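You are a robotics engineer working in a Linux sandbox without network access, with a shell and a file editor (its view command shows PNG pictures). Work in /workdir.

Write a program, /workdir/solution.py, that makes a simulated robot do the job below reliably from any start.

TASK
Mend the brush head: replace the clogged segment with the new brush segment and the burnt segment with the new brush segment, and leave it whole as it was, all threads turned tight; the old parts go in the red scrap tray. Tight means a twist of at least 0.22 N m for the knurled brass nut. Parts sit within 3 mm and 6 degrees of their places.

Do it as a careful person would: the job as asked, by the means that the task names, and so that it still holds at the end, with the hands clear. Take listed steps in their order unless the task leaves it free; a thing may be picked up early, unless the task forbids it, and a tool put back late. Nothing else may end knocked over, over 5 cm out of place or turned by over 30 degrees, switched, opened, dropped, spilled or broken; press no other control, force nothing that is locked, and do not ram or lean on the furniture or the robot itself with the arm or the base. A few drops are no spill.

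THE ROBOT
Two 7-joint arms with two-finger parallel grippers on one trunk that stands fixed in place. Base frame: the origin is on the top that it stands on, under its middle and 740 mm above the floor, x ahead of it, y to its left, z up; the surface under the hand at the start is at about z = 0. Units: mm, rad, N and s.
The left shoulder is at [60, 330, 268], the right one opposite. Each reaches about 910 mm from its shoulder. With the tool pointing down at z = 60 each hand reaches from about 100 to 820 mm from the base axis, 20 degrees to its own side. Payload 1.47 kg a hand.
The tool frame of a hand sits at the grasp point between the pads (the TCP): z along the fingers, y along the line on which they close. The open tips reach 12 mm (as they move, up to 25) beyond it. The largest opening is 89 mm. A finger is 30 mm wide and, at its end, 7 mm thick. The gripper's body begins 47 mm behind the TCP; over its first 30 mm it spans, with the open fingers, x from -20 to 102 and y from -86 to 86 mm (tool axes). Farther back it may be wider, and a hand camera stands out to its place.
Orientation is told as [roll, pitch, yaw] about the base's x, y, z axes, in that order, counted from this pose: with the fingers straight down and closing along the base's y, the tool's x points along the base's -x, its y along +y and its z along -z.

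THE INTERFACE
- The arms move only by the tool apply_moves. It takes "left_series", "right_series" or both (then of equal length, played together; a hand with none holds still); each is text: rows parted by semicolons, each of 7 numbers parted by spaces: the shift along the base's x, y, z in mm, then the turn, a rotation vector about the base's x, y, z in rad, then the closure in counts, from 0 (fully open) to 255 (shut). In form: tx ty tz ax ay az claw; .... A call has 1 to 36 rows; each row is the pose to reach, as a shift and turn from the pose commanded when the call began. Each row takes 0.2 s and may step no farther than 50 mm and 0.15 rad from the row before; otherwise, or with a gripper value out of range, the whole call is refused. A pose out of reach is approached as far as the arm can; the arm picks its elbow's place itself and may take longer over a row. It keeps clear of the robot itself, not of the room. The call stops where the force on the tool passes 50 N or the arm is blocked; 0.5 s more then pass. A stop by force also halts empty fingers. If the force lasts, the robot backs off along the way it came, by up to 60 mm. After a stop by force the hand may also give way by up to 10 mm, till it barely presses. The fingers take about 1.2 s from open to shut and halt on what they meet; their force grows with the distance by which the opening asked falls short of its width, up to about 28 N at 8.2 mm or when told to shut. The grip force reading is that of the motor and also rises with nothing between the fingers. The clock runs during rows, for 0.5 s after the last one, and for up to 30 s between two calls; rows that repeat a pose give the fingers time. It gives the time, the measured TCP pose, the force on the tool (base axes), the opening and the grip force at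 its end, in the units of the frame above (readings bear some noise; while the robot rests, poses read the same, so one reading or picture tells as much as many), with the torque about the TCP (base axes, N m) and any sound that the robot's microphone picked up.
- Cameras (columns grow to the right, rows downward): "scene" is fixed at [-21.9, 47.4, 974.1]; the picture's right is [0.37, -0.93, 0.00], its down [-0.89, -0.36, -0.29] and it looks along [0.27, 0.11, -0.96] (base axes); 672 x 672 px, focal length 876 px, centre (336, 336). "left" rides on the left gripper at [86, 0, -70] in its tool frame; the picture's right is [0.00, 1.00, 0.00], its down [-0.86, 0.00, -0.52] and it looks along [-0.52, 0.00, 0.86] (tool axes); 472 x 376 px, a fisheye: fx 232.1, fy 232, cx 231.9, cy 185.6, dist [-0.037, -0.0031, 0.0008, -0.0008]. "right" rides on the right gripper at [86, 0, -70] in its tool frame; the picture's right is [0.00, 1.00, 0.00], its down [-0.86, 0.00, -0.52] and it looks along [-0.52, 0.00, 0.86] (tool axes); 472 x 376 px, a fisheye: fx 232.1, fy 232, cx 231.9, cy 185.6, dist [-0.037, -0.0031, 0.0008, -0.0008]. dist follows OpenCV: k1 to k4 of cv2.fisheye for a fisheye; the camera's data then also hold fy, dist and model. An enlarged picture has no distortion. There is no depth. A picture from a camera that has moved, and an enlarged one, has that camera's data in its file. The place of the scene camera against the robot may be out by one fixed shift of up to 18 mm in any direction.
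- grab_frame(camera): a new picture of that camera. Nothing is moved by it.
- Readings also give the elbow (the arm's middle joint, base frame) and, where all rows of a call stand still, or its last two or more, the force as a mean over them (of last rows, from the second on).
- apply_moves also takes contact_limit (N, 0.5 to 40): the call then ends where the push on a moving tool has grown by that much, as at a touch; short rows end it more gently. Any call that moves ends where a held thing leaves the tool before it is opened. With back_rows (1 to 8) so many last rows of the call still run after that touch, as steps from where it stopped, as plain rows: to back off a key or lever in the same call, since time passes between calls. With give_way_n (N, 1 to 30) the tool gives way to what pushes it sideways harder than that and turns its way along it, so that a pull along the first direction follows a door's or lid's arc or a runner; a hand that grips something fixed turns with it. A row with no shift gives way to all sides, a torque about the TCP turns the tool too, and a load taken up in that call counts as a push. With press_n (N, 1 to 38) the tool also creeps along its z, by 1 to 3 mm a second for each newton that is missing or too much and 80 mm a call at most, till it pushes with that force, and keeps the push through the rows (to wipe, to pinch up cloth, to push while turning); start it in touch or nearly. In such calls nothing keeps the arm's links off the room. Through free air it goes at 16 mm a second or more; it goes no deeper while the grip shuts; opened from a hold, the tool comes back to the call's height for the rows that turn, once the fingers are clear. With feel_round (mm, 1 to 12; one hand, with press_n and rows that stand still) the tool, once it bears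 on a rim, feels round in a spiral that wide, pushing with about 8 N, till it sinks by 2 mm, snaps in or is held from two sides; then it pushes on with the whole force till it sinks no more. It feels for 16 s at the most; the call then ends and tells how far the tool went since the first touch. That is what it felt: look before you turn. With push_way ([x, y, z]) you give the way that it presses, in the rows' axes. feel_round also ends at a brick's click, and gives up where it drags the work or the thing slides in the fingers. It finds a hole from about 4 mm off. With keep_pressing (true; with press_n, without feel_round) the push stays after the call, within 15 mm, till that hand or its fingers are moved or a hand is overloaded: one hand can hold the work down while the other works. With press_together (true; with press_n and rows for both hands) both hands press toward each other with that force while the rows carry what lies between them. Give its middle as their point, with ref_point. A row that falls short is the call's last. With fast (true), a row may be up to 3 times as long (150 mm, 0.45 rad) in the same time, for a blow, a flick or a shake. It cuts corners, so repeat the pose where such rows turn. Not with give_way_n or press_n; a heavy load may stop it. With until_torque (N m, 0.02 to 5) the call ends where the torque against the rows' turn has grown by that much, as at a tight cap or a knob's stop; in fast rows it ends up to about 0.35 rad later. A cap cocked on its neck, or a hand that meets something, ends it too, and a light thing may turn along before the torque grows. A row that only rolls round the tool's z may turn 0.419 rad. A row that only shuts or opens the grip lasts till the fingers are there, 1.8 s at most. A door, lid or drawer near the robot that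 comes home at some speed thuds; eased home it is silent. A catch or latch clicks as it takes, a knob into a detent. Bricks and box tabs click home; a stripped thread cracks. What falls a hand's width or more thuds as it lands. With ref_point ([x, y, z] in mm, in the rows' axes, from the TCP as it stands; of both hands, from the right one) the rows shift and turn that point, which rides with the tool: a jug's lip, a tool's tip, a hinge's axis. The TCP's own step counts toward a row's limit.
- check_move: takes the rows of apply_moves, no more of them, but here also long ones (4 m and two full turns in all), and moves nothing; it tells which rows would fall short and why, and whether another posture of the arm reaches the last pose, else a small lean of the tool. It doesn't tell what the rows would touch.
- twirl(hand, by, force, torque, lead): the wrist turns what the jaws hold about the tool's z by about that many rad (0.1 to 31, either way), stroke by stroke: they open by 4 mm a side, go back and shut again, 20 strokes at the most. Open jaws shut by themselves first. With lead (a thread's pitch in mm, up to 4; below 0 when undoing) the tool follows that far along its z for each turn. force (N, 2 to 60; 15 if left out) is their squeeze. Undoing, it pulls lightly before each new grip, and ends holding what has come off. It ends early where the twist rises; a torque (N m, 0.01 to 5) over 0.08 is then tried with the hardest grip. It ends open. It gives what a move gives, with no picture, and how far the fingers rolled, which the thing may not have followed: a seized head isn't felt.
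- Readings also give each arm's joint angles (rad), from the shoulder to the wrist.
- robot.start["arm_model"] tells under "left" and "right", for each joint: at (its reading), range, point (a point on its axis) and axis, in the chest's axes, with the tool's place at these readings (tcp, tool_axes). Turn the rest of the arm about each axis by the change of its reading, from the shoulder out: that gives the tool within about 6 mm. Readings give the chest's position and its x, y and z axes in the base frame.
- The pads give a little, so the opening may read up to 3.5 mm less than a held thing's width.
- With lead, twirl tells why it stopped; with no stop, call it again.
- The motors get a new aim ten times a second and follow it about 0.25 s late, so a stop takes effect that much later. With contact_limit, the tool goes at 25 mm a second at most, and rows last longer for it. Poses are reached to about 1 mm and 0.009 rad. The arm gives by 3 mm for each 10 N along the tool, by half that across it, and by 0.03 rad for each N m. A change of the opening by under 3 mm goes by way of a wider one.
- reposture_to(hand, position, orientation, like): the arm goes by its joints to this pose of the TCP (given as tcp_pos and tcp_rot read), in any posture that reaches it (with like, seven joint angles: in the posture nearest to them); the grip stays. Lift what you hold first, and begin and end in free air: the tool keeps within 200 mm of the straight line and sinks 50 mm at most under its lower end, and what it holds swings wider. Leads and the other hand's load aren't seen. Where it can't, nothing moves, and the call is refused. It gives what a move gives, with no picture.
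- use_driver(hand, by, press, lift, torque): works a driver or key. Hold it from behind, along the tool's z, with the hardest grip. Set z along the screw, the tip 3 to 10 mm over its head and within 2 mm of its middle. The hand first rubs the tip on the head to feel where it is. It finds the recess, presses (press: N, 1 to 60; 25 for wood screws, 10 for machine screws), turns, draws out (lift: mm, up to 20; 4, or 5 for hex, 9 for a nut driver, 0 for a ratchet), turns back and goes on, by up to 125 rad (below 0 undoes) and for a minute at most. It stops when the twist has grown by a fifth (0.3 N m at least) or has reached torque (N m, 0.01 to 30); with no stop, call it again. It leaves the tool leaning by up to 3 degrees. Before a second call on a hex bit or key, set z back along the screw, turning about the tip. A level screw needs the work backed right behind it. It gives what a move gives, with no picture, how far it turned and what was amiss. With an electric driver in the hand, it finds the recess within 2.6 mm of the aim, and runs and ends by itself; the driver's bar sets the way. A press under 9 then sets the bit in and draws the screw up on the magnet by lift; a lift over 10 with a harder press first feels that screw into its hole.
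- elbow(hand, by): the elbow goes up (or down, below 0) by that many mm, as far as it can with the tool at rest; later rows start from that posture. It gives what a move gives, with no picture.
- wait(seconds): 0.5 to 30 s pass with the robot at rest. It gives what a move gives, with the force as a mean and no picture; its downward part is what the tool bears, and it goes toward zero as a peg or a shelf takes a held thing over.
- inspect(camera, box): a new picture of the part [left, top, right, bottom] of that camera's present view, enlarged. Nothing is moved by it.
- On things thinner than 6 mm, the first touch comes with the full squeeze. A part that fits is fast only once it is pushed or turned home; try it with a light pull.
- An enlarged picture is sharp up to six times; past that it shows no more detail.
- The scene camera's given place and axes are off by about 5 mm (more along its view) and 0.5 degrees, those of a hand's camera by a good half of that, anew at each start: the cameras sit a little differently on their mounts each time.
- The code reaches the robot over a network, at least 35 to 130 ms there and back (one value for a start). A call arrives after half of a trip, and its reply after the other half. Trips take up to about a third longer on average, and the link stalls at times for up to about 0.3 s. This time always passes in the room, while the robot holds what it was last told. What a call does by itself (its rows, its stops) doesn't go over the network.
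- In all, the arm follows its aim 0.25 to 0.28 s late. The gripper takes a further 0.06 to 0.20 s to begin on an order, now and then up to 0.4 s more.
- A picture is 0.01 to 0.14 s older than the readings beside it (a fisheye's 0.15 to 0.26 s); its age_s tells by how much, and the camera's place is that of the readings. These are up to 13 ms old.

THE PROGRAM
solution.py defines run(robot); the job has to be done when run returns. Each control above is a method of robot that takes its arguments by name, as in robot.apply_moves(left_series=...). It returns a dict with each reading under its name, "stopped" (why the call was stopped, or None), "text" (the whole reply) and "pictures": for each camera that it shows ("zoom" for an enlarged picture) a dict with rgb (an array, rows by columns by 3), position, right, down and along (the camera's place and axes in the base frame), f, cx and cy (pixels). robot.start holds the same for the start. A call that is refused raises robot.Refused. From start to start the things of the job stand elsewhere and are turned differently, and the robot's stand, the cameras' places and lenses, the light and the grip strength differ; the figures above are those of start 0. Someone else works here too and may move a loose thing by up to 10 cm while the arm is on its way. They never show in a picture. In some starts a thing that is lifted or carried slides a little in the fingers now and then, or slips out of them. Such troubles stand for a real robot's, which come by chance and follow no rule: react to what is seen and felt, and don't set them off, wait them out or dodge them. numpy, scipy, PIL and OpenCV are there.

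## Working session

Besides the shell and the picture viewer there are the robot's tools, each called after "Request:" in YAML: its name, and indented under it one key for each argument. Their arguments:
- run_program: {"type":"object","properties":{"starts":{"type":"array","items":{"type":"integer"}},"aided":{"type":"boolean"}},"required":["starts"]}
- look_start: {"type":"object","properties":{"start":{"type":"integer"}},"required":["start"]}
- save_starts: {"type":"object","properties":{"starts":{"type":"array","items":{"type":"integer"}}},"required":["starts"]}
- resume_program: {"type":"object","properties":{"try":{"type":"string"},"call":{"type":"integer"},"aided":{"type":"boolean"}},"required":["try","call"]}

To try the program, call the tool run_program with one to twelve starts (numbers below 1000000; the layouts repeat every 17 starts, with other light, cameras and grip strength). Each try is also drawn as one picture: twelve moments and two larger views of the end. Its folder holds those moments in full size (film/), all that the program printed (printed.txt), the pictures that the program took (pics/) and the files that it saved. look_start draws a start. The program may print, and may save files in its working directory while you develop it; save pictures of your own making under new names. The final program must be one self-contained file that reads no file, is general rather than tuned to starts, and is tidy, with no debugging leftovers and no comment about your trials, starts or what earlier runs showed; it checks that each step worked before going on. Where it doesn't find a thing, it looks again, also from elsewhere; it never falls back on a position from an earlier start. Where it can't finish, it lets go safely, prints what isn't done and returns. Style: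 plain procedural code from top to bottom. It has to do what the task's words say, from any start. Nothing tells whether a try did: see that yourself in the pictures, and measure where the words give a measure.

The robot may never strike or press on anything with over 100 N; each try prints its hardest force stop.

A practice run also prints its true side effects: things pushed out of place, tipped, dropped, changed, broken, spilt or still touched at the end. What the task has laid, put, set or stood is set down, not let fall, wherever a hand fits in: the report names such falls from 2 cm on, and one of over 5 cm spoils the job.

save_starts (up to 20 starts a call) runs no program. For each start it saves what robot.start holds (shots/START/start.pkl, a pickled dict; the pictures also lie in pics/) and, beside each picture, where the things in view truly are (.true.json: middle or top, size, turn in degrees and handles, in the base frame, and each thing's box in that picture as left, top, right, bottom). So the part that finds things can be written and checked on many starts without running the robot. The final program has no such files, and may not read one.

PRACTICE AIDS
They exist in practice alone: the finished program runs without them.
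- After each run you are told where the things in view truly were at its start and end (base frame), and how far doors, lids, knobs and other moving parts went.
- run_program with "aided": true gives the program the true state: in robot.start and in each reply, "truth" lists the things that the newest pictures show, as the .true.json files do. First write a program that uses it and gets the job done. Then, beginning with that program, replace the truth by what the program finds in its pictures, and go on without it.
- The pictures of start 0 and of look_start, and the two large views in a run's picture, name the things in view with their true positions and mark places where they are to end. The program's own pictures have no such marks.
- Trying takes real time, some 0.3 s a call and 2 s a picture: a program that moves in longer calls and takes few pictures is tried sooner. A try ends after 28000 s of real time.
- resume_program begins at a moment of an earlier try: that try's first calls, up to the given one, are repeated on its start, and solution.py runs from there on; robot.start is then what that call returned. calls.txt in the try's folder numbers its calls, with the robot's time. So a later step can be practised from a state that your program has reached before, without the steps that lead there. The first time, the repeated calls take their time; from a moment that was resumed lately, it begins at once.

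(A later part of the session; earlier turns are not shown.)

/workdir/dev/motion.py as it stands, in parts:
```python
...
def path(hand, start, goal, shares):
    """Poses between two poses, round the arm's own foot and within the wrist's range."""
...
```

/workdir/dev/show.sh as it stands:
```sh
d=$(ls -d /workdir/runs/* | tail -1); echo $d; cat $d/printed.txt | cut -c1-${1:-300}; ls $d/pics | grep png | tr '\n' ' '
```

Request:
run_program:
  starts: [6]
  aided: true

```text
start 6: the program ran to its end; ended at 797 s after 444 calls; force stops 0; side effects: none; picture: runs/016_start6/film.png
truly, at the start (base frame, mm): brush segment middle [274.0, -38.0, 26.0], turned -159.0 degrees; brush segment middle [380.0, 2.0, 72.0], turned -75.0 degrees; brush segment middle [422.0, 45.0, 72.0], turned -15.0 degrees; brush segment middle [406.0, 103.0, 72.0], turned 45.0 degrees; brush segment middle [216.0, -95.0, 26.0], turned 103.0 degrees; brush segment middle [306.0, 76.0, 72.0], turned 165.0 degrees; clamp disc middle [364.0, 60.0, 63.0], turned -135.0 degrees; steel washer middle [364.0, 60.0, 76.0], turned -135.0 degrees; knurled brass nut middle [364.0, 60.0, 88.0], turned -135.0 degrees; clogged segment middle [322.0, 18.0, 72.0], turned -135.0 degrees; burnt segment middle [349.0, 118.0, 72.0], turned 105.0 degrees; red scrap tray top [534.0, 202.0, 4.0], turned -135.0 degrees; leaflet middle [534.0, -127.0, 133.0], turned -135.0 degrees; scrap tray middle [534.0, 202.0, 18.0], turned -135.0 degrees
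truly, at the end (base frame, mm): brush segment middle [320.0, 17.0, 75.0], turned -135.0 degrees; brush segment middle [380.0, 2.0, 72.0], turned -75.0 degrees; brush segment middle [422.0, 45.0, 72.0], turned -15.0 degrees; brush segment middle [406.0, 103.0, 72.0], turned 45.0 degrees; brush segment middle [348.0, 118.0, 72.0], turned 105.0 degrees; brush segment middle [306.0, 76.0, 72.0], turned 165.0 degrees; clamp disc middle [364.0, 61.0, 63.0], turned -135.0 degrees; steel washer middle [364.0, 60.0, 76.0], turned -145.0 degrees; knurled brass nut middle [364.0, 60.0, 88.0], turned 52.0 degrees; clogged segment middle [551.0, 228.0, 30.0], turned -45.0 degrees; burnt segment middle [509.0, 187.0, 30.0], turned -45.0 degrees; red scrap tray top [534.0, 202.0, 4.0], turned -135.0 degrees; leaflet middle [534.0, -127.0, 133.0], turned -135.0 degrees; scrap tray middle [534.0, 202.0, 18.0], turned -135.0 degrees
brush  [316.7, 12.9, 94.4] expected 88 [0.4, 0.6, 0.9]
413 HIGH
413   held down brush  [-4.6, 0.2, -16.4] yaw 0 tilt 0 op 31.9
432   held gripped burnt  [-6.3, 0.1, -16.1] yaw 0 tilt 0 op 32.0
435   held lifted burnt  [-6.5, 0.4, -15.5] yaw 0 tilt 0 op 32.0
448   held arrived burnt  [-6.3, -0.4, -21.4] yaw 0 tilt 1 op 32.0
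448 SLIP burnt segment arrived
457 down burnt  [513.9, 181.0, 52.3] expected 51.32529125846838 [0.6, -0.1, 0.6]
457   held down burnt  [-6.9, 0.0, -21.3] yaw 0 tilt 1 op 32.0
481   held gripped brush  [-5.1, 0.2, -16.5] yaw 0 tilt 0 op 31.8
484   held lifted brush  [-5.7, -0.5, -16.1] yaw 0 tilt 0 op 31.8
489   held arrived brush  [-6.4, -0.3, -16.5] yaw 0 tilt 0 op 31.8
492 down brush  [347.4, 124.0, 88.7] expected 88 [0.1, -0.8, 0.6]
492   held down brush  [-5.3, -0.2, -16.7] yaw 0 tilt 0 op 31.8
509   held gripped clamp  [0.3, 0.2, -22.9] yaw 87 tilt 0 op 39.9
513   held lifted clamp  [-0.0, -0.1, -22.6] yaw 87 tilt 0 op 39.9
519   held arrived clamp  [0.7, 0.2, -22.0] yaw 88 tilt 1 op 39.9
522 down clamp  [363.5, 59.7, 129.7] expected 86 [-0.5, 0.0, -2.2]
522 HIGH
522   held down clamp  [0.6, 0.1, -21.7] yaw 87 tilt 2 op 39.9
545   held gripped steel  [-0.4, -0.2, -23.1] yaw 87 tilt 0 op 27.9
548   held lifted steel  [0.7, -0.0, -23.0] yaw 77 tilt 0 op 27.0
554   held arrived steel  [-0.4, 0.7, -23.7] yaw 77 tilt 0 op 27.0
560 down steel  [364.9, 59.7, 100.0] expected 98.8 [0.9, 1.3, 0.0]
560   held down steel  [0.2, -0.3, -23.0] yaw 77 tilt 1 op 27.0
579   held gripped knurle [-1.1, 0.4, -17.9] yaw 75 tilt 0 op 32.9
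582   held lifted knurle [-1.1, 0.0, -17.7] yaw 75 tilt 0 op 32.9
588   held arrived knurle [-0.8, -0.6, -18.2] yaw 74 tilt 0 op 32.9
592 down knurle [364.3, 59.3, 115.1] expected 116 [-0.1, 0.3, 0.2]
592   held down knurle [-0.7, -0.2, -18.1] yaw 74 tilt 0 op 32.9
598 stroke -5.01 [4.4, 0.4, 2.0] [0.03 0.07 0.06] None
625 stroke -5.01 [2.5, 0.7, 0.8] [ 0.03 -0.03  0.  ] None
652 stroke -5.0 [-2.6, 2.4, 3.4] [-0.02  0.03  0.03] None
682 stroke -5.0 [1.1, 2.9, 0.7] [0.   0.01 0.04] None
710 stroke -5.01 [-0.4, 0.2, 2.5] [-0.01 -0.01  0.02] None
740 stroke -5.01 [6.4, 0.8, 0.3] [ 0.09 -0.08  0.04] None
764 stroke -5.0 [0.6, -0.8, 0.7] [-0.02  0.02  0.  ] None
784 stroke -1.45 [-0.1, 0.0, 0.7] [-0.05  0.04 -0.09] stop
0.08 0.12 0.09 0.11 0.06 0.08 0.06 0.11 0.03 0.13 0.11 0.1 797 done {'name': 'knurled brass nut', 'centre': [364.0, 60.0, 88.0], 'size': [34.0, 34.0, 16.0], 'yaw': 52.0, 'tilt': 0, 'foot_top_z': [80.0, 96.0]}
```

```bash
cd /workdir; bash dev/show.sh 150 | head -42
```

```text
/workdir/runs/016_start6
9 left 2
-0.01 -0.02 -0.11 0.03 -0.05 -0.07 -0.08 -0.01 248 nut off 7 116.50177738812087
248   held gripped knurle [-0.1, -0.6, -19.9] yaw 73 tilt 0 op 32.6
250   held lifted knurle [-0.1, 0.1, -19.7] yaw 73 tilt 0 op 32.6
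256   held arrived knurle [-0.4, 0.1, -20.1] yaw 73 tilt 0 op 32.6
265 down knurle [371.7, 233.4, 28.0] expected 27 [0.3, 0.4, 0.0]
265   held down knurle [0.0, 0.5, -20.0] yaw 73 tilt 0 op 32.6
284   held gripped steel  [0.2, -0.3, -23.1] yaw 88 tilt 0 op 28.0
286   held lifted steel  [0.3, 0.5, -22.7] yaw 88 tilt 0 op 28.0
293   held arrived steel  [0.1, -0.1, -22.9] yaw 88 tilt 0 op 28.0
302 down steel  [272.0, 209.1, 27.1] expected 26.8 [0.8, 0.4, -1.1]
302   held down steel  [0.0, 0.0, -23.1] yaw 88 tilt 0 op 28.0
321   held gripped clamp  [0.0, -0.0, -21.9] yaw 88 tilt 0 op 39.8
323   held lifted clamp  [0.3, -0.4, -21.8] yaw 88 tilt 0 op 39.8
330   held arrived clamp  [0.3, -0.3, -21.6] yaw 87 tilt 0 op 39.8
332 down clamp  [203.3, 130.9, 30.9] expected 32 [0.9, -0.5, 0.5]
332   held down clamp  [-0.1, 0.4, -21.9] yaw 87 tilt 0 op 39.8
360   held gripped clogge [-6.6, -0.0, -16.3] yaw 0 tilt 0 op 32.2
363   held lifted clogge [-6.6, 0.4, -15.6] yaw 0 tilt 0 op 32.2
370   held arrived clogge [-6.8, 0.0, -21.6] yaw 0 tilt 1 op 32.2
370 SLIP clogged segment arrived
373 down clogge [556.0, 223.7, 52.3] expected 51.313678510157715 [0.2, 0.5, 0.5]
373   held down clogge [-5.8, 0.2, -21.3] yaw 0 tilt 1 op 32.2
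398   held gripped brush  [-4.5, 0.2, -16.2] yaw 0 tilt 0 op 31.9
401   held lifted brush  [-4.7, 0.4, -15.7] yaw 0 tilt 0 op 31.9
405   held arrived brush  [-4.8, 0.5, -15.8] yaw 0 tilt 0 op 31.9
413 down brush  [316.7, 12.9, 94.4] expected 88 [0.4, 0.6, 0.9]
413 HIGH
413   held down brush  [-4.6, 0.2, -16.4] yaw 0 tilt 0 op 31.9
432   held gripped burnt  [-6.3, 0.1, -16.1] yaw 0 tilt 0 op 32.0
435   held lifted burnt  [-6.5, 0.4, -15.5] yaw 0 tilt 0 op 32.0
448   held arrived burnt  [-6.3, -0.4, -21.4] yaw 0 tilt 1 op 32.0
448 SLIP burnt segment arrived
457 down burnt  [513.9, 181.0, 52.3] expected 51.32529125846838 [0.6, -0.1, 0.6]
457   held down burnt  [-6.9, 0.0, -21.3] yaw 0 tilt 1 op 32.0
481   held gripped brush  [-5.1, 0.2, -16.5] yaw 0 tilt 0 op 31.8
484   held lifted brush  [-5.7, -0.5, -16.1] yaw 0 tilt 0 op 31.8
489   held arrived brush  [-6.4, -0.3, -16.5] yaw 0 tilt 0 op 31.8
492 down brush  [347.4, 124.0, 88.7] expected 88 [0.1, -0.8, 0.6]
492   held down brush  [-5.3, -0.2, -16.7] yaw 0 tilt 0 op 31.8
509   held gripped clamp  [0.3, 0.2, -22.9] yaw 87 tilt 0 op 39.9
```

```bash
cd /workdir && ls -la . dev runs 2>/dev/null | head -100
```

```text
.:
total 52
drwxr-xr-x  7 agent agent  4096 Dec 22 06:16 .
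drwxr-xr-x 22 root  root   4096 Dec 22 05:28 ..
drwxr-xr-x  2 agent agent  4096 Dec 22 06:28 dev
drwxr-xr-x  2 agent agent  4096 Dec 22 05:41 pics
drwxr-xr-x 17 agent agent  4096 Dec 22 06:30 runs
drwxr-xr-x 19 agent agent  4096 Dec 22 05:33 shots
-rw-r--r--  1 agent agent 14271 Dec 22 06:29 solution.py
drwxr-xr-x  3 agent agent  4096 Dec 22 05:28 start0
-rw-r--r--  1 agent agent   827 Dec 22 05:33 summ.py

dev:
total 40
drwxr-xr-x 2 agent agent 4096 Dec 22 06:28 .
drwxr-xr-x 7 agent agent 4096 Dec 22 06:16 ..
-rw-r--r-- 1 agent agent 3948 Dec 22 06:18 base.py
-rw-r--r-- 1 agent agent  854 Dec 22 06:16 lay.py
-rw-r--r-- 1 agent agent  584 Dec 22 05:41 mont.py
-rw-r--r-- 1 agent agent 6544 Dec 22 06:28 motion.py
-rw-r--r-- 1 agent agent  123 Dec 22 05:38 show.sh
-rw-r--r-- 1 agent agent 7727 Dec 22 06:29 skel.py

runs:
total 68
drwxr-xr-x 17 agent agent 4096 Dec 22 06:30 .
drwxr-xr-x  7 agent agent 4096 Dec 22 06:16 ..
drwxr-xr-x  4 agent agent 4096 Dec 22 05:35 002_start0
drwxr-xr-x  4 agent agent 4096 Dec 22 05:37 003_start6
drwxr-xr-x  4 agent agent 4096 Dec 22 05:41 004_start6
drwxr-xr-x  4 agent agent 4096 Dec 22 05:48 005_start6
drwxr-xr-x  4 agent agent 4096 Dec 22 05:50 006_start6
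drwxr-xr-x  4 agent agent 4096 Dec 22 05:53 007_start6
drwxr-xr-x  4 agent agent 4096 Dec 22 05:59 008_start6
drwxr-xr-x  4 agent agent 4096 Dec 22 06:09 009_start6
drwxr-xr-x  4 agent agent 4096 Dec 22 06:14 010_start6
drwxr-xr-x  4 agent agent 4096 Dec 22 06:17 011_start0
drwxr-xr-x  4 agent agent 4096 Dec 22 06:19 012_start0
drwxr-xr-x  4 agent agent 4096 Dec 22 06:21 013_start0
drwxr-xr-x  4 agent agent 4096 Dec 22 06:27 014_start6
drwxr-xr-x  4 agent agent 4096 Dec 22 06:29 015_start6
drwxr-xr-x  4 agent agent 4096 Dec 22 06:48 016_start6
```

```bash
cd /workdir && cat dev/motion.py && cat dev/skel.py
```

```text
import numpy as np
import cv2
from scipy.spatial.transform import Rotation

# ---------------------------------------------------------------- the robot
SHOULDER = {"left": np.array([60.0, 330.0]), "right": np.array([60.0, -330.0])}
OTHER = {"left": "right", "right": "left"}
MIRROR = {"left": 1.0, "right": -1.0}
TOOL_DOWN = np.diag([-1.0, 1.0, -1.0])
FULL_OPENING = 89.0
NEAR_REACH, FAR_REACH = 215.0, 695.0
UP = np.array([0.0, 0.0, 1.0])

state = {}


class Trouble(Exception):
    """A step did not work."""


def wrap(angle):
    return (angle + np.pi) % (2 * np.pi) - np.pi


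def unit(angle):
    return np.array([np.cos(angle), np.sin(angle)])


def turn_of(angles):
    return Rotation.from_euler("xyz", angles).as_matrix()


def at(xy, z, yaw=0.0, pitch=0.0, roll=0.0):
    """A pose as [x, y, z, roll, pitch, yaw]."""
    return np.array([xy[0], xy[1], z, roll, pitch, yaw], float)


def reading(hand, name):
    return np.array(state["reply"][f"{hand}_{name}"], float)


def measured(hand):
    return np.r_[reading(hand, "tcp_pos"), reading(hand, "tcp_rot")]


def bearing(hand, xy):
    x, y = np.asarray(xy[:2]) - SHOULDER[hand]
    return np.arctan2(y, x)


def span(hand, xy):
    return np.linalg.norm(np.asarray(xy[:2]) - SHOULDER[hand])


def wrist(hand, pose):
    """The last joint's angle at a pose; 0 has the camera facing away from the shoulder."""
    return wrap(pose[5] - bearing(hand, pose) + np.pi)


def rows_text(hand, poses):
    origin = state["aim"][hand]
    rows = []
    for pose in poses:
        turn = Rotation.from_matrix(turn_of(pose[3:]) @ turn_of(origin[3:]).T).as_rotvec()
        numbers = " ".join(f"{v:.4f}" for v in np.r_[pose[:3] - origin[:3], turn])
        rows.append(f"{numbers} {state['claw'][hand]}")
    return {f"{hand}_series": "; ".join(rows)}


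def play(hand, poses, **options):
    """Send the hand through the poses; returns why it stopped early, or None."""
    while len(poses):
        origin = state["aim"][hand]
        count = 1
        while count < min(36, len(poses)) and abs(poses[count][5] - poses[0][5]) < 2.6:
            count += 1
        batch, poses = poses[:count], poses[count:]
        reply = state["robot"].apply_moves(**rows_text(hand, batch), **options)
        state["reply"] = reply
        state["aim"][hand] = np.array(batch[-1])
        if reply["stopped"] and "contact_limit" in options:
            line = batch[-1][:3] - origin[:3]
            done = (measured(hand)[:3] - origin[:3]) @ line / max(line @ line, 1e-9)
            state["aim"][hand][:3] = origin[:3] + done * line
        elif reply["stopped"] or "press_n" in options or "out of reach" in reply["text"]:
            state["aim"][hand] = measured(hand)
        if reply["stopped"]:
            return reply["stopped"]
        if "out of reach" in reply["text"]:
            return "out of reach: " + reply["text"].split("out of reach")[1].split("\n")[0]
    return None


def path(hand, start, goal, shares):
    """Poses between two poses, round the arm's own foot and within the wrist's range."""
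    joint = MIRROR[hand] * reading(hand, "joint angles")[6]
    now = joint + wrap(wrist(hand, state["aim"][hand]) - joint)
    first = now if start is state["aim"][hand] else wrist(hand, start)
    last = wrist(hand, goal)
    if abs(last) > 2.9 and abs(wrap(last - first)) < 0.5:
        last = first + wrap(last - first)
    change = goal - start
    change[5] = last - first + wrap(bearing(hand, goal) - bearing(hand, start))
    nearest = min(span(hand, start), span(hand, goal), 300.0)
    poses = []
    for share in shares:
        pose = start + share * change
        pose[:2] = SHOULDER[hand] + unit(bearing(hand, pose)) * max(span(hand, pose), nearest)
        poses.append(pose)
    return poses


def move(hand, goal, step=22.0):
    """An eased move through free air."""
    start = state["aim"][hand]
    change = path(hand, start, goal, [1.0])[0] - start
    count = 3 + int(max(np.linalg.norm(change[:3]) / step, np.linalg.norm(change[3:]) / 0.075))
    s = np.arange(1, count + 1) / count
    stop = play(hand, path(hand, start, goal, s ** 3 * (10 - 15 * s + 6 * s * s)))
    if stop:
        raise Trouble(f"the {hand} hand was stopped on its way: {stop}")


def move_z(hand, z, step=22.0):
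    move(hand, np.r_[state["aim"][hand][:2], z, state["aim"][hand][3:]], step)


def settle(hand, xy, tolerance=0.4):
    """Nudge the hand until it reads the place asked for."""
    for _ in range(8):
        error = np.asarray(xy[:2]) - measured(hand)[:2]
        if np.linalg.norm(error) < tolerance:
            break
        play(hand, [state["aim"][hand] + np.r_[0.6 * error, 0, 0, 0, 0]])


def feel(hand, z, limit=4.0, step=2.0):
    """Go straight up or down to z; True if a touch ended the move."""
    start = state["aim"][hand]
    count = 1 + int(abs(z - start[2]) / step)
    poses = [np.r_[start[:2], h, start[3:]] for h in np.linspace(start[2], z, count + 1)[1:]]
    return bool(play(hand, poses, contact_limit=limit))


def jaws(hand, opening):
    state["claw"][hand] = int(round(255 * (1 - opening / FULL_OPENING)))
    play(hand, [state["aim"][hand]] * 2)


def reachable(hand, goals):
    """Whether the arm can go through these poses, one after the other."""
    poses, start = [], state["aim"][hand]
    for goal in goals:
        poses += path(hand, start, goal, np.linspace(0, 1, 5 if poses else 9)[1:])
        start = poses[-1]
    origin = state["aim"][hand]
    rows = []
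    for pose in poses:
        spin = pose[5] - origin[5]
        turn = Rotation.from_matrix(turn_of(pose[3:]) @ turn_of(origin[3:]).T).as_rotvec()
        rows.append(" ".join(f"{v:.4f}" for v in np.r_[pose[:3] - origin[:3], turn]) + f" {state['claw'][hand]}")
    reply = state["robot"].check_move(**{f"{hand}_series": "; ".join(rows)})
    state["why"] = reply["text"]
    return "fall short" not in reply["text"]


def swing(hand, direction, radius, z, joint=0.0):
    """Go by the joints to a pose with the elbow straight above the arm's line."""
    like = [-MIRROR[hand] * direction, -0.3, 0.0, 1.9, 0.0, 1.6, MIRROR[hand] * joint]
    goal = at(SHOULDER[hand] + radius * unit(direction), z, wrap(joint + direction - np.pi))
    state["reply"] = state["robot"].reposture_to(
        hand=hand, position=goal[:3].tolist(), orientation=goal[3:].tolist(), like=like)
    state["aim"][hand] = goal
    if state["reply"]["stopped"]:
        state["aim"][hand] = measured(hand)
        raise Trouble(f"the {hand} arm was stopped on its way: {state['reply']['stopped']}")

import pickle, time
def log(*a): print('%.0f'%state['reply']['time'],*a)
def R1(x): return np.round(np.array(x,float),1).tolist()
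def snap(hand,tag,box=None,cam=None):
    rb=state['robot']
    r=rb.inspect(camera=cam or hand,box=box) if box else rb.grab_frame(camera=cam or hand)
    pic=list(r['pictures'].values())[0]
    state['n']+=1
    pickle.dump(dict(pic=pic,tag=tag,hand=hand,pose=measured(hand),truth=r['truth'],op=reading(hand,'opening')),open('s%03d_%s.pkl'%(state['n'],tag),'wb'))
    for t in r['truth']:
        if 'centre' in t and t['name']!='brush segment':
            old=state['T'].get(t['name'])
            if old and t['name']!=state.get('held') and np.linalg.norm(np.subtract(old['centre'],t['centre']))>2.5: log('MOVED',t['name'],old['centre'],t['centre'],t['yaw'],t['tilt'])
            state['T'][t['name']]=t
    return r['truth']
def near(T,name,p):
    c=[t for t in T if t['name']==name]
    return min(c,key=lambda t:np.linalg.norm(np.array(t['centre'][:2])-p[:2])) if c else None
BOX=[132,110,332,310]
def inhand(hand,name,tag):
    p=measured(hand); t=near(snap(hand,tag,BOX),name,p)
    if t is None: log('  HELD?',tag,name,'not seen; op',reading(hand,'opening')); return None
    d=turn_of(p[3:]).T@(np.array(t['centre'])-p[:3])
    log('  held',tag,name[:6],R1(d),'yaw',round(np.degrees(wrap(np.radians(t['yaw'])-p[5]))),'tilt',t['tilt'],'op',reading(hand,'opening'))
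    return d
GR={'knurled brass nut':(19,50),'steel washer':(22.8,44),'clamp disc':(23,56)}
def pick(hand,name,xy,yaw):
    dz,op=GR.get(name,(16,50)); seg=name not in GR
    jaws(hand,op)
    for k in range(4):
        move(hand,at(xy,160,yaw))
        t=near(snap(hand,'high',[82,40,382,340]),name,np.array(xy))
        if np.linalg.norm(np.array(t['centre'][:2])-xy)>12: log('SHIFTED',name,R1(xy),t['centre'],t['yaw'],t['tilt'])
        if t['tilt']>10: raise Trouble('tipped')
        xy=np.array(t['centre'][:2])
        if seg: yaw=np.radians(t['yaw']); xy=xy+6*unit(yaw)
        z=t['centre'][2]+dz
        move(hand,at(xy,160,yaw)); move(hand,at(xy,z+50,yaw))
        t2=near(snap(hand,'pre',[152,100,312,260]),name,np.array(xy))
        if np.linalg.norm(np.subtract(t['centre'],t2['centre']))<1.8: break
        log('SHIFTED late',t['centre'],t2['centre']); move_z(hand,160)
    move(hand,at(xy,z,yaw),8); settle(hand,xy); jaws(hand,0); state['held']=name
    return inhand(hand,name,'gripped')
def check(hand,name,d0,tag):
    d=inhand(hand,name,tag)
    if d is None or np.linalg.norm(d-d0)>2.5: log('SLIP',name,tag)
    if reading(hand,'opening')<15:
        time.sleep(1); T=snap(hand,'lost'); T2=snap(hand,'lostscene',cam='scene'); log('LOST',[ (t['centre'],t['yaw'],t['tilt']) for t in T+T2 if t['name']==name]); raise Trouble('lost')
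    return d
def carry(hand,name,d0,xy,yaw,z,rest):
    try:
        move_z(hand,165,12)
    except Trouble as e: log('ERR',e)
    check(hand,name,d0,'lifted')
    try:
        move(hand,at(xy,165,yaw))
        move_z(hand,z)
    except Trouble as e: log('ERR',e)
    d=check(hand,name,d0,'arrived')
    if np.linalg.norm(d-d0)>1.5: xy=xy-(turn_of([0,0,yaw])@(d-d0))[:2]; rest-=(d-d0)[2]
    settle(hand,xy)
    s=feel(hand,rest-6); log('down',name[:6],R1(measured(hand)[:3]),'expected',rest,R1(reading(hand,'ft_force')))
    if measured(hand)[2]>rest+2: log('HIGH')
    inhand(hand,name,'down')
def leave(hand,op=56):
    jaws(hand,op); move_z(hand,165); snap(hand,'left',[82,40,382,340]); state['held']=None
def stroke(hand,C,z,way,limit,go=True):
    b=bearing(hand,C)+np.pi
    if go:
        jaws(hand,44); move(hand,at(C,z,b-way*2.5)); settle(hand,C); jaws(hand,0)
    s=state['aim'][hand]; a=way*2.5-wrist(hand,s)
    n=int(abs(a)/0.25)+1
    stop=play(hand,[s+np.r_[0,0,1.5/6.283,0,0,1]*a*k/n for k in range(1,n+1)],until_torque=limit)
    return stop, wrist(hand,measured(hand))-wrist(hand,s)
def away(hand,p,C):
    return max((bearing(hand,p)+np.pi+d for d in (0,-1,1,-2,2)),key=lambda y:min(190,np.linalg.norm(p-100*unit(y)-C)))
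def run(robot):
    state.update(robot=robot,reply=robot.start,claw={'left':0,'right':0},n=0,T={})
    state['aim']={h:measured(h) for h in SHOULDER}
    try: job(robot)
    except Trouble as e: log('TROUBLE',e)
def job(robot):
    for h in SHOULDER:
        b=bearing(h,measured(h))
        move_z(h,measured(h)[2]+40)
        move(h,at(SHOULDER[h]+220*unit(b),540,0))
    T=snap('left','over',cam='scene')+snap('left','over')+snap('right','over')
    nut=state['T']['knurled brass nut']; C=np.array(nut['centre'][:2]); hy=np.radians(nut['yaw'])
    spares=[]
    for t in T:
        if t['name']=='brush segment' and t['centre'][2]<40 and t['centre'] not in [s['centre'] for s in spares]: spares.append(t)
    hand=min(SHOULDER,key=lambda h:abs(span(h,C)-430)+(h=='right')*50); log(hand,len(spares))
    swing(hand,bearing(hand,C),300,400)
    b=bearing(hand,C)+np.pi
    for dy,z in ((-2.1,150),(0,190),(2.1,150),(0,135)):
        move(hand,at(C,z,b+dy)); snap(hand,'head',[132,60,332,260] if z>140 else [152,110,312,270])
    tray=state['T']['scrap tray']
    obst=[(np.array(s['centre'][:2]),30) for s in spares]+[(np.array(tray['centre'][:2]),100),(np.zeros(2),130)]
    spots={}
    for name in GR:
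        best=None
        for a in np.arange(-3.3,0.4,0.1):
          for r in (175,200,230,260,300):
            p=C+r*unit(hy+a)
            if not 240<span(hand,p)<640 or span(OTHER[hand],p)<200: continue
            if min(np.linalg.norm(p-o)-q for o,q in obst)<60: continue
            if best is None or r<best[0]: best=(r,p)
        spots[name]=best[1]; obst.append((best[1],30))
    z=107; way=1
    move(hand,at(C,135,b-2.5)); jaws(hand,44); move_z(hand,107,8); settle(hand,C); jaws(hand,0)
    s=state['aim'][hand]
    for k in range(8):
        play(hand,[s+[0,0,0,0,0,0.03*(k+1)]]); print(reading(hand,'wrist_torque')[2],end=' ')
    for k in range(12):
        stop,a=stroke(hand,C,z,1,0.3,k>0); z+=1.5*a/6.283
        if k<5: continue
        if not feel(hand,z+4,6,1): break
        move_z(hand,z)
    log('nut off',k,z); name='knurled brass nut'; state['held']=name
    d0=inhand(hand,name,'gripped'); p=spots[name]; carry(hand,name,d0,p,away(hand,p,C),45,27); leave(hand)
    for name,rest in (('steel washer',26.8),('clamp disc',32)):
        d0=pick(hand,name,C,b); p=spots[name]; carry(hand,name,d0,p,away(hand,p,C),45,rest); leave(hand)
    move(hand,at(C,170,b)); snap(hand,'bare',[132,60,332,260])
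    for i,name in enumerate(('clogged segment','burnt segment')):
        a=hy-i*2*np.pi/3; P=C+66*unit(a)
        d0=pick(hand,name,P,a)
        ty=np.radians(state['T']['scrap tray']['yaw']); p=np.array(state['T']['scrap tray']['centre'][:2])+(i-.5)*60*unit(ty)
        carry(hand,name,d0,p,hy+np.pi/2,65,46); leave(hand,50)
        s=spares[i]; name='brush segment'
        d0=pick(hand,name,np.array(s['centre'][:2]),np.radians(s['yaw']))
        carry(hand,name,d0,P,a,98,88); leave(hand,50)
    for name,z,rest in (('clamp disc',127,86),('steel washer',122,98.8),('knurled brass nut',125,116)):
        p=spots[name]; d0=pick(hand,name,p,away(hand,p,C))
        carry(hand,name,d0,C,b+(2.5 if 'nut' in name else 0),z,rest)
        if 'nut' not in name: leave(hand,56)
    z=state['aim'][hand][2]-1; move_z(hand,z)
    for k in range(12):
        stop,a=stroke(hand,C,z,-1,0.15,k>0); z+=1.5*a/6.283
        log('stroke',round(a,2),R1(reading(hand,'ft_force')),reading(hand,'wrist_torque'),stop and 'stop')
        if stop: break
    s=state['aim'][hand].copy()
    for k in range(12):
        play(hand,[s-[0,0,0,0,0,0.02*(k+1)]]); print(reading(hand,'wrist_torque')[2],end=' ')
        if reading(hand,'wrist_torque')[2]>0.36: break
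    leave(hand); log('done',state['T']['knurled brass nut'])
```

```bash
cd /workdir && ls runs/016_start6 | head -100 && cat runs/016_start6/printed.txt && cat dev/lay.py dev/mont.py && python3 -c "
import json
d=json.load(open('shots/6/pics/000_scene.true.json'))
print(json.dumps(d)[:3500])
"
```

```text
calls.txt
film
film.png
pics
printed.txt
s001_over.pkl
s002_over.pkl
s003_over.pkl
s004_head.pkl
s005_head.pkl
s006_head.pkl
s007_head.pkl
s008_gripped.pkl
s009_lifted.pkl
s010_arrived.pkl
s011_down.pkl
s012_left.pkl
s013_high.pkl
s014_pre.pkl
s015_gripped.pkl
s016_lifted.pkl
s017_arrived.pkl
s018_down.pkl
s019_left.pkl
s020_high.pkl
s021_pre.pkl
s022_gripped.pkl
s023_lifted.pkl
s024_arrived.pkl
s025_down.pkl
s026_left.pkl
s027_bare.pkl
s028_high.pkl
s029_pre.pkl
s030_gripped.pkl
s031_lifted.pkl
s032_arrived.pkl
s033_down.pkl
s034_left.pkl
s035_high.pkl
s036_pre.pkl
s037_gripped.pkl
s038_lifted.pkl
s039_arrived.pkl
s040_down.pkl
s041_left.pkl
s042_high.pkl
s043_pre.pkl
s044_gripped.pkl
s045_lifted.pkl
s046_arrived.pkl
s047_down.pkl
s048_left.pkl
s049_high.pkl
s050_pre.pkl
s051_gripped.pkl
s052_lifted.pkl
s053_arrived.pkl
s054_down.pkl
s055_left.pkl
s056_high.pkl
s057_pre.pkl
s058_gripped.pkl
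s059_lifted.pkl
s060_arrived.pkl
s061_down.pkl
s062_left.pkl
s063_high.pkl
s064_pre.pkl
s065_gripped.pkl
s066_lifted.pkl
s067_arrived.pkl
s068_down.pkl
s069_left.pkl
s070_high.pkl
s071_pre.pkl
s072_gripped.pkl
s073_lifted.pkl
s074_arrived.pkl
s075_down.pkl
s076_left.pkl
solution.py
9 left 2
-0.01 -0.02 -0.11 0.03 -0.05 -0.07 -0.08 -0.01 248 nut off 7 116.50177738812087
248   held gripped knurle [-0.1, -0.6, -19.9] yaw 73 tilt 0 op 32.6
250   held lifted knurle [-0.1, 0.1, -19.7] yaw 73 tilt 0 op 32.6
256   held arrived knurle [-0.4, 0.1, -20.1] yaw 73 tilt 0 op 32.6
265 down knurle [371.7, 233.4, 28.0] expected 27 [0.3, 0.4, 0.0]
265   held down knurle [0.0, 0.5, -20.0] yaw 73 tilt 0 op 32.6
284   held gripped steel  [0.2, -0.3, -23.1] yaw 88 tilt 0 op 28.0
286   held lifted steel  [0.3, 0.5, -22.7] yaw 88 tilt 0 op 28.0
293   held arrived steel  [0.1, -0.1, -22.9] yaw 88 tilt 0 op 28.0
302 down steel  [272.0, 209.1, 27.1] expected 26.8 [0.8, 0.4, -1.1]
302   held down steel  [0.0, 0.0, -23.1] yaw 88 tilt 0 op 28.0
321   held gripped clamp  [0.0, -0.0, -21.9] yaw 88 tilt 0 op 39.8
323   held lifted clamp  [0.3, -0.4, -21.8] yaw 88 tilt 0 op 39.8
330   held arrived clamp  [0.3, -0.3, -21.6] yaw 87 tilt 0 op 39.8
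332 down clamp  [203.3, 130.9, 30.9] expected 32 [0.9, -0.5, 0.5]
332   held down clamp  [-0.1, 0.4, -21.9] yaw 87 tilt 0 op 39.8
360   held gripped clogge [-6.6, -0.0, -16.3] yaw 0 tilt 0 op 32.2
363   held lifted clogge [-6.6, 0.4, -15.6] yaw 0 tilt 0 op 32.2
370   held arrived clogge [-6.8, 0.0, -21.6] yaw 0 tilt 1 op 32.2
370 SLIP clogged segment arrived
373 down clogge [556.0, 223.7, 52.3] expected 51.313678510157715 [0.2, 0.5, 0.5]
373   held down clogge [-5.8, 0.2, -21.3] yaw 0 tilt 1 op 32.2
398   held gripped brush  [-4.5, 0.2, -16.2] yaw 0 tilt 0 op 31.9
401   held lifted brush  [-4.7, 0.4, -15.7] yaw 0 tilt 0 op 31.9
405   held arrived brush  [-4.8, 0.5, -15.8] yaw 0 tilt 0 op 31.9
413 down brush  [316.7, 12.9, 94.4] expected 88 [0.4, 0.6, 0.9]
413 HIGH
413   held down brush  [-4.6, 0.2, -16.4] yaw 0 tilt 0 op 31.9
432   held gripped burnt  [-6.3, 0.1, -16.1] yaw 0 tilt 0 op 32.0
435   held lifted burnt  [-6.5, 0.4, -15.5] yaw 0 tilt 0 op 32.0
448   held arrived burnt  [-6.3, -0.4, -21.4] yaw 0 tilt 1 op 32.0
448 SLIP burnt segment arrived
457 down burnt  [513.9, 181.0, 52.3] expected 51.32529125846838 [0.6, -0.1, 0.6]
457   held down burnt  [-6.9, 0.0, -21.3] yaw 0 tilt 1 op 32.0
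481   held gripped brush  [-5.1, 0.2, -16.5] yaw 0 tilt 0 op 31.8
484   held lifted brush  [-5.7, -0.5, -16.1] yaw 0 tilt 0 op 31.8
489   held arrived brush  [-6.4, -0.3, -16.5] yaw 0 tilt 0 op 31.8
492 down brush  [347.4, 124.0, 88.7] expected 88 [0.1, -0.8, 0.6]
492   held down brush  [-5.3, -0.2, -16.7] yaw 0 tilt 0 op 31.8
509   held gripped clamp  [0.3, 0.2, -22.9] yaw 87 tilt 0 op 39.9
513   held lifted clamp  [-0.0, -0.1, -22.6] yaw 87 tilt 0 op 39.9
519   held arrived clamp  [0.7, 0.2, -22.0] yaw 88 tilt 1 op 39.9
522 down clamp  [363.5, 59.7, 129.7] expected 86 [-0.5, 0.0, -2.2]
522 HIGH
522   held down clamp  [0.6, 0.1, -21.7] yaw 87 tilt 2 op 39.9
545   held gripped steel  [-0.4, -0.2, -23.1] yaw 87 tilt 0 op 27.9
548   held lifted steel  [0.7, -0.0, -23.0] yaw 77 tilt 0 op 27.0
554   held arrived steel  [-0.4, 0.7, -23.7] yaw 77 tilt 0 op 27.0
560 down steel  [364.9, 59.7, 100.0] expected 98.8 [0.9, 1.3, 0.0]
560   held down steel  [0.2, -0.3, -23.0] yaw 77 tilt 1 op 27.0
579   held gripped knurle [-1.1, 0.4, -17.9] yaw 75 tilt 0 op 32.9
582   held lifted knurle [-1.1, 0.0, -17.7] yaw 75 tilt 0 op 32.9
588   held arrived knurle [-0.8, -0.6, -18.2] yaw 74 tilt 0 op 32.9
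592 down knurle [364.3, 59.3, 115.1] expected 116 [-0.1, 0.3, 0.2]
592   held down knurle [-0.7, -0.2, -18.1] yaw 74 tilt 0 op 32.9
598 stroke -5.01 [4.4, 0.4, 2.0] [0.03 0.07 0.06] None
625 stroke -5.01 [2.5, 0.7, 0.8] [ 0.03 -0.03  0.  ] None
652 stroke -5.0 [-2.6, 2.4, 3.4] [-0.02  0.03  0.03] None
682 stroke -5.0 [1.1, 2.9, 0.7] [0.   0.01 0.04] None
710 stroke -5.01 [-0.4, 0.2, 2.5] [-0.01 -0.01  0.02] None
740 stroke -5.01 [6.4, 0.8, 0.3] [ 0.09 -0.08  0.04] None
764 stroke -5.0 [0.6, -0.8, 0.7] [-0.02  0.02  0.  ] None
784 stroke -1.45 [-0.1, 0.0, 0.7] [-0.05  0.04 -0.09] stop
0.08 0.12 0.09 0.11 0.06 0.08 0.06 0.11 0.03 0.13 0.11 0.1 797 done {'name': 'knurled brass nut', 'centre': [364.0, 60.0, 88.0], 'size': [34.0, 34.0, 16.0], 'yaw': 52.0, 'tilt': 0, 'foot_top_z': [80.0, 96.0]}
import json,pickle,numpy as np
def things(s):
    T={}
    for c in ['scene','left','right']:
        for t in json.load(open(f'/workdir/shots/{s}/pics/000_{c}.true.json'))['things']:
            T[(t['name'],tuple(t.get('centre',t.get('top'))))]=t
    return list(T.values())
if __name__=='__main__':
  for s in range(17):
    T=things(s); n=[t for t in T if 'nut' in t['name']][0]; a=np.radians(n['yaw']); C=np.array(n['centre'][:2])
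    M=np.array([[np.cos(a),np.sin(a)],[-np.sin(a),np.cos(a)]])
    f=lambda p:np.round(M@(np.array(p[:2])-C)).astype(int).tolist()
    o=[f"{t['name'][:4]}{f(t['centre'])}@{(t['yaw']-n['yaw']+180)%360-180:.0f}" for t in sorted(T,key=lambda t:t['name']) if 'centre' in t and (t['name'][:4] in('leaf','scra') or t['name'][:4]=='brus' and t['centre'][2]<40)]
    print(s,*o,'L',f([60,330]),'R',f([60,-330]),'O',f([0,0]))
import sys,glob
from PIL import Image, ImageDraw
out=sys.argv[1]; cols=int(sys.argv[2]); fs=sys.argv[3:]
ims=[Image.open(f).convert('RGB') for f in fs]
import os
W=int(os.environ.get('W',0))
if W: ims=[i.resize((W,int(i.height*W/i.width)),Image.LANCZOS) for i in ims]
w=max(i.width for i in ims); h=max(i.height for i in ims)
m=Image.new('RGB',(w*cols,h*((len(ims)+cols-1)//cols)))
for k,(i,f) in enumerate(zip(ims,fs)):
    p=f.split('/'); ImageDraw.Draw(i).text((3,3),(p[-3][:3]+' ' if len(p)>2 else '')+p[-1][:-4],fill=(255,255,0)); m.paste(i,(w*(k%cols),h*(k//cols)))
m.save(out)
{"time_s": 0.0, "things": [{"name": "brush segment", "centre": [274.0, -38.0, 26.0], "size": [44.0, 34.0, 52.0], "yaw": -159.0, "tilt": 0, "foot_top_z": [0.0, 53.0], "box": [436, 352, 492, 408]}, {"name": "brush segment", "centre": [380.0, 2.0, 72.0], "size": [44.0, 34.0, 52.0], "yaw": -75.0, "tilt": 0, "foot_top_z": [46.0, 99.0], "box": [359, 263, 406, 323]}, {"name": "brush segment", "centre": [422.0, 45.0, 72.0], "size": [44.0, 34.0, 52.0], "yaw": -15.0, "tilt": 0, "foot_top_z": [46.0, 99.0], "box": [301, 251, 342, 306]}, {"name": "brush segment", "centre": [406.0, 103.0, 72.0], "size": [44.0, 34.0, 52.0], "yaw": 45.0, "tilt": 0, "foot_top_z": [46.0, 99.0], "box": [256, 291, 298, 348]}, {"name": "brush segment", "centre": [216.0, -95.0, 26.0], "size": [44.0, 34.0, 52.0], "yaw": 103.0,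 "tilt": 0, "foot_top_z": [0.0, 53.0], "box": [512, 370, 564, 427]}, {"name": "brush segment", "centre": [306.0, 76.0, 72.0], "size": [44.0, 34.0, 52.0], "yaw": 165.0, "tilt": 0, "foot_top_z": [46.0, 99.0], "box": [334, 366, 378, 421]}, {"name": "clamp disc", "centre": [364.0, 60.0, 63.0], "size": [97.0, 97.0, 18.0], "yaw": -135.0, "tilt": 0, "foot_top_z": [54.0, 72.0], "box": [291, 297, 386, 386]}, {"name": "steel washer", "centre": [364.0, 60.0, 76.0], "size": [28.0, 28.0, 8.0], "yaw": -135.0, "tilt": 0, "foot_top_z": [72.0, 80.0], "box": [326, 340, 350, 347]}, {"name": "knurled brass nut", "centre": [364.0, 60.0, 88.0], "size": [34.0, 34.0, 16.0], "yaw": -135.0, "tilt": 0, "foot_top_z": [80.0, 96.0], "box": [321, 309, 356, 345]}, {"name": "clogged segment", "centre": [322.0, 18.0, 72.0], "size": [44.0, 34.0, 52.0], "yaw": -135.0, "tilt": 0, "foot_top_z": [46.0, 99.0], "box": [377, 321, 422, 376]}, {"name": "burnt segment", "centre": [349.0, 118.0, 72.0], "size": [44.0, 34.0, 52.0], "yaw": 105.0, "tilt": 0, "foot_top_z": [46.0, 99.0], "box": [268, 346, 320, 408]}, {"name": "red scrap tray", "top": [534.0, 202.0, 4.0], "size": [154.0, 114.0], "yaw": -135.0}, {"name": "leaflet", "centre": [534.0, -127.0, 133.0], "size": [420.0, 193.0, 265.0], "yaw": -135.0, "tilt": 0, "foot_top_z": [0.0, 265.0], "box": [205, 0, 656, 280]}, {"name": "scrap tray", "centre": [534.0, 202.0, 18.0], "size": [170.0, 130.0, 35.0], "yaw": -135.0, "tilt": 0, "foot_top_z": [0.0, 35.0], "box": [51, 223, 237, 366]}]}
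```

View /workdir/start0/pics/000_scene.png

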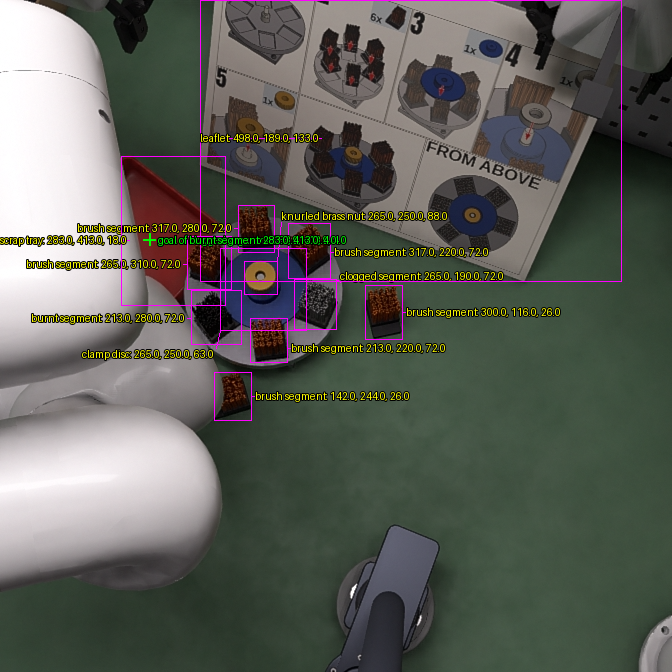

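```bash
cd /workdir && cat > dev/pk.py <<'EOF'
import sys,pickle,glob,os,numpy as np
from PIL import Image, ImageDraw
def montage(ims,labels,cols,W=0):
    ims=[Image.fromarray(np.asarray(i,np.uint8)) for i in ims]
    if W: ims=[i.resize((W,int(i.height*W/i.width)),Image.LANCZOS) for i in ims]
    w=max(i.width for i in ims); h=max(i.height for i in ims)
    m=Image.new('RGB',(w*cols,h*((len(ims)+cols-1)//cols)))
    for k,(i,l) in enumerate(zip(ims,labels)):
        ImageDraw.Draw(i).text((3,3),l,fill=(255,255,0)); m.paste(i,(w*(k%cols),h*(k//cols)))
    return m
if __name__=='__main__':
    out,cols=sys.argv[1],int(sys.argv[2]); fs=sys.argv[3:]
    montage([pickle.load(open(f,'rb'))['pic']['rgb'] for f in fs],[f.split('/')[-2][:3]+' '+os.path.basename(f)[:-4] for f in fs],cols,int(os.environ.get('W',0))).save(out)
EOF
R=runs/016_start6; python3 dev/pk.py /tmp/a.png 4 $R/s002* $R/s003* $R/s004* $R/s005* $R/s006* $R/s007* $R/s008* $R/s013* $R/s014* $R/s015* $R/s021* $R/s022*; python3 dev/pk.py /tmp/b.png 4 $R/s027* $R/s028* $R/s029* $R/s030* $R/s032* $R/s034* $R/s035* $R/s036* $R/s037* $R/s038* $R/s039* $R/s041*
```

```text
(no output)
```

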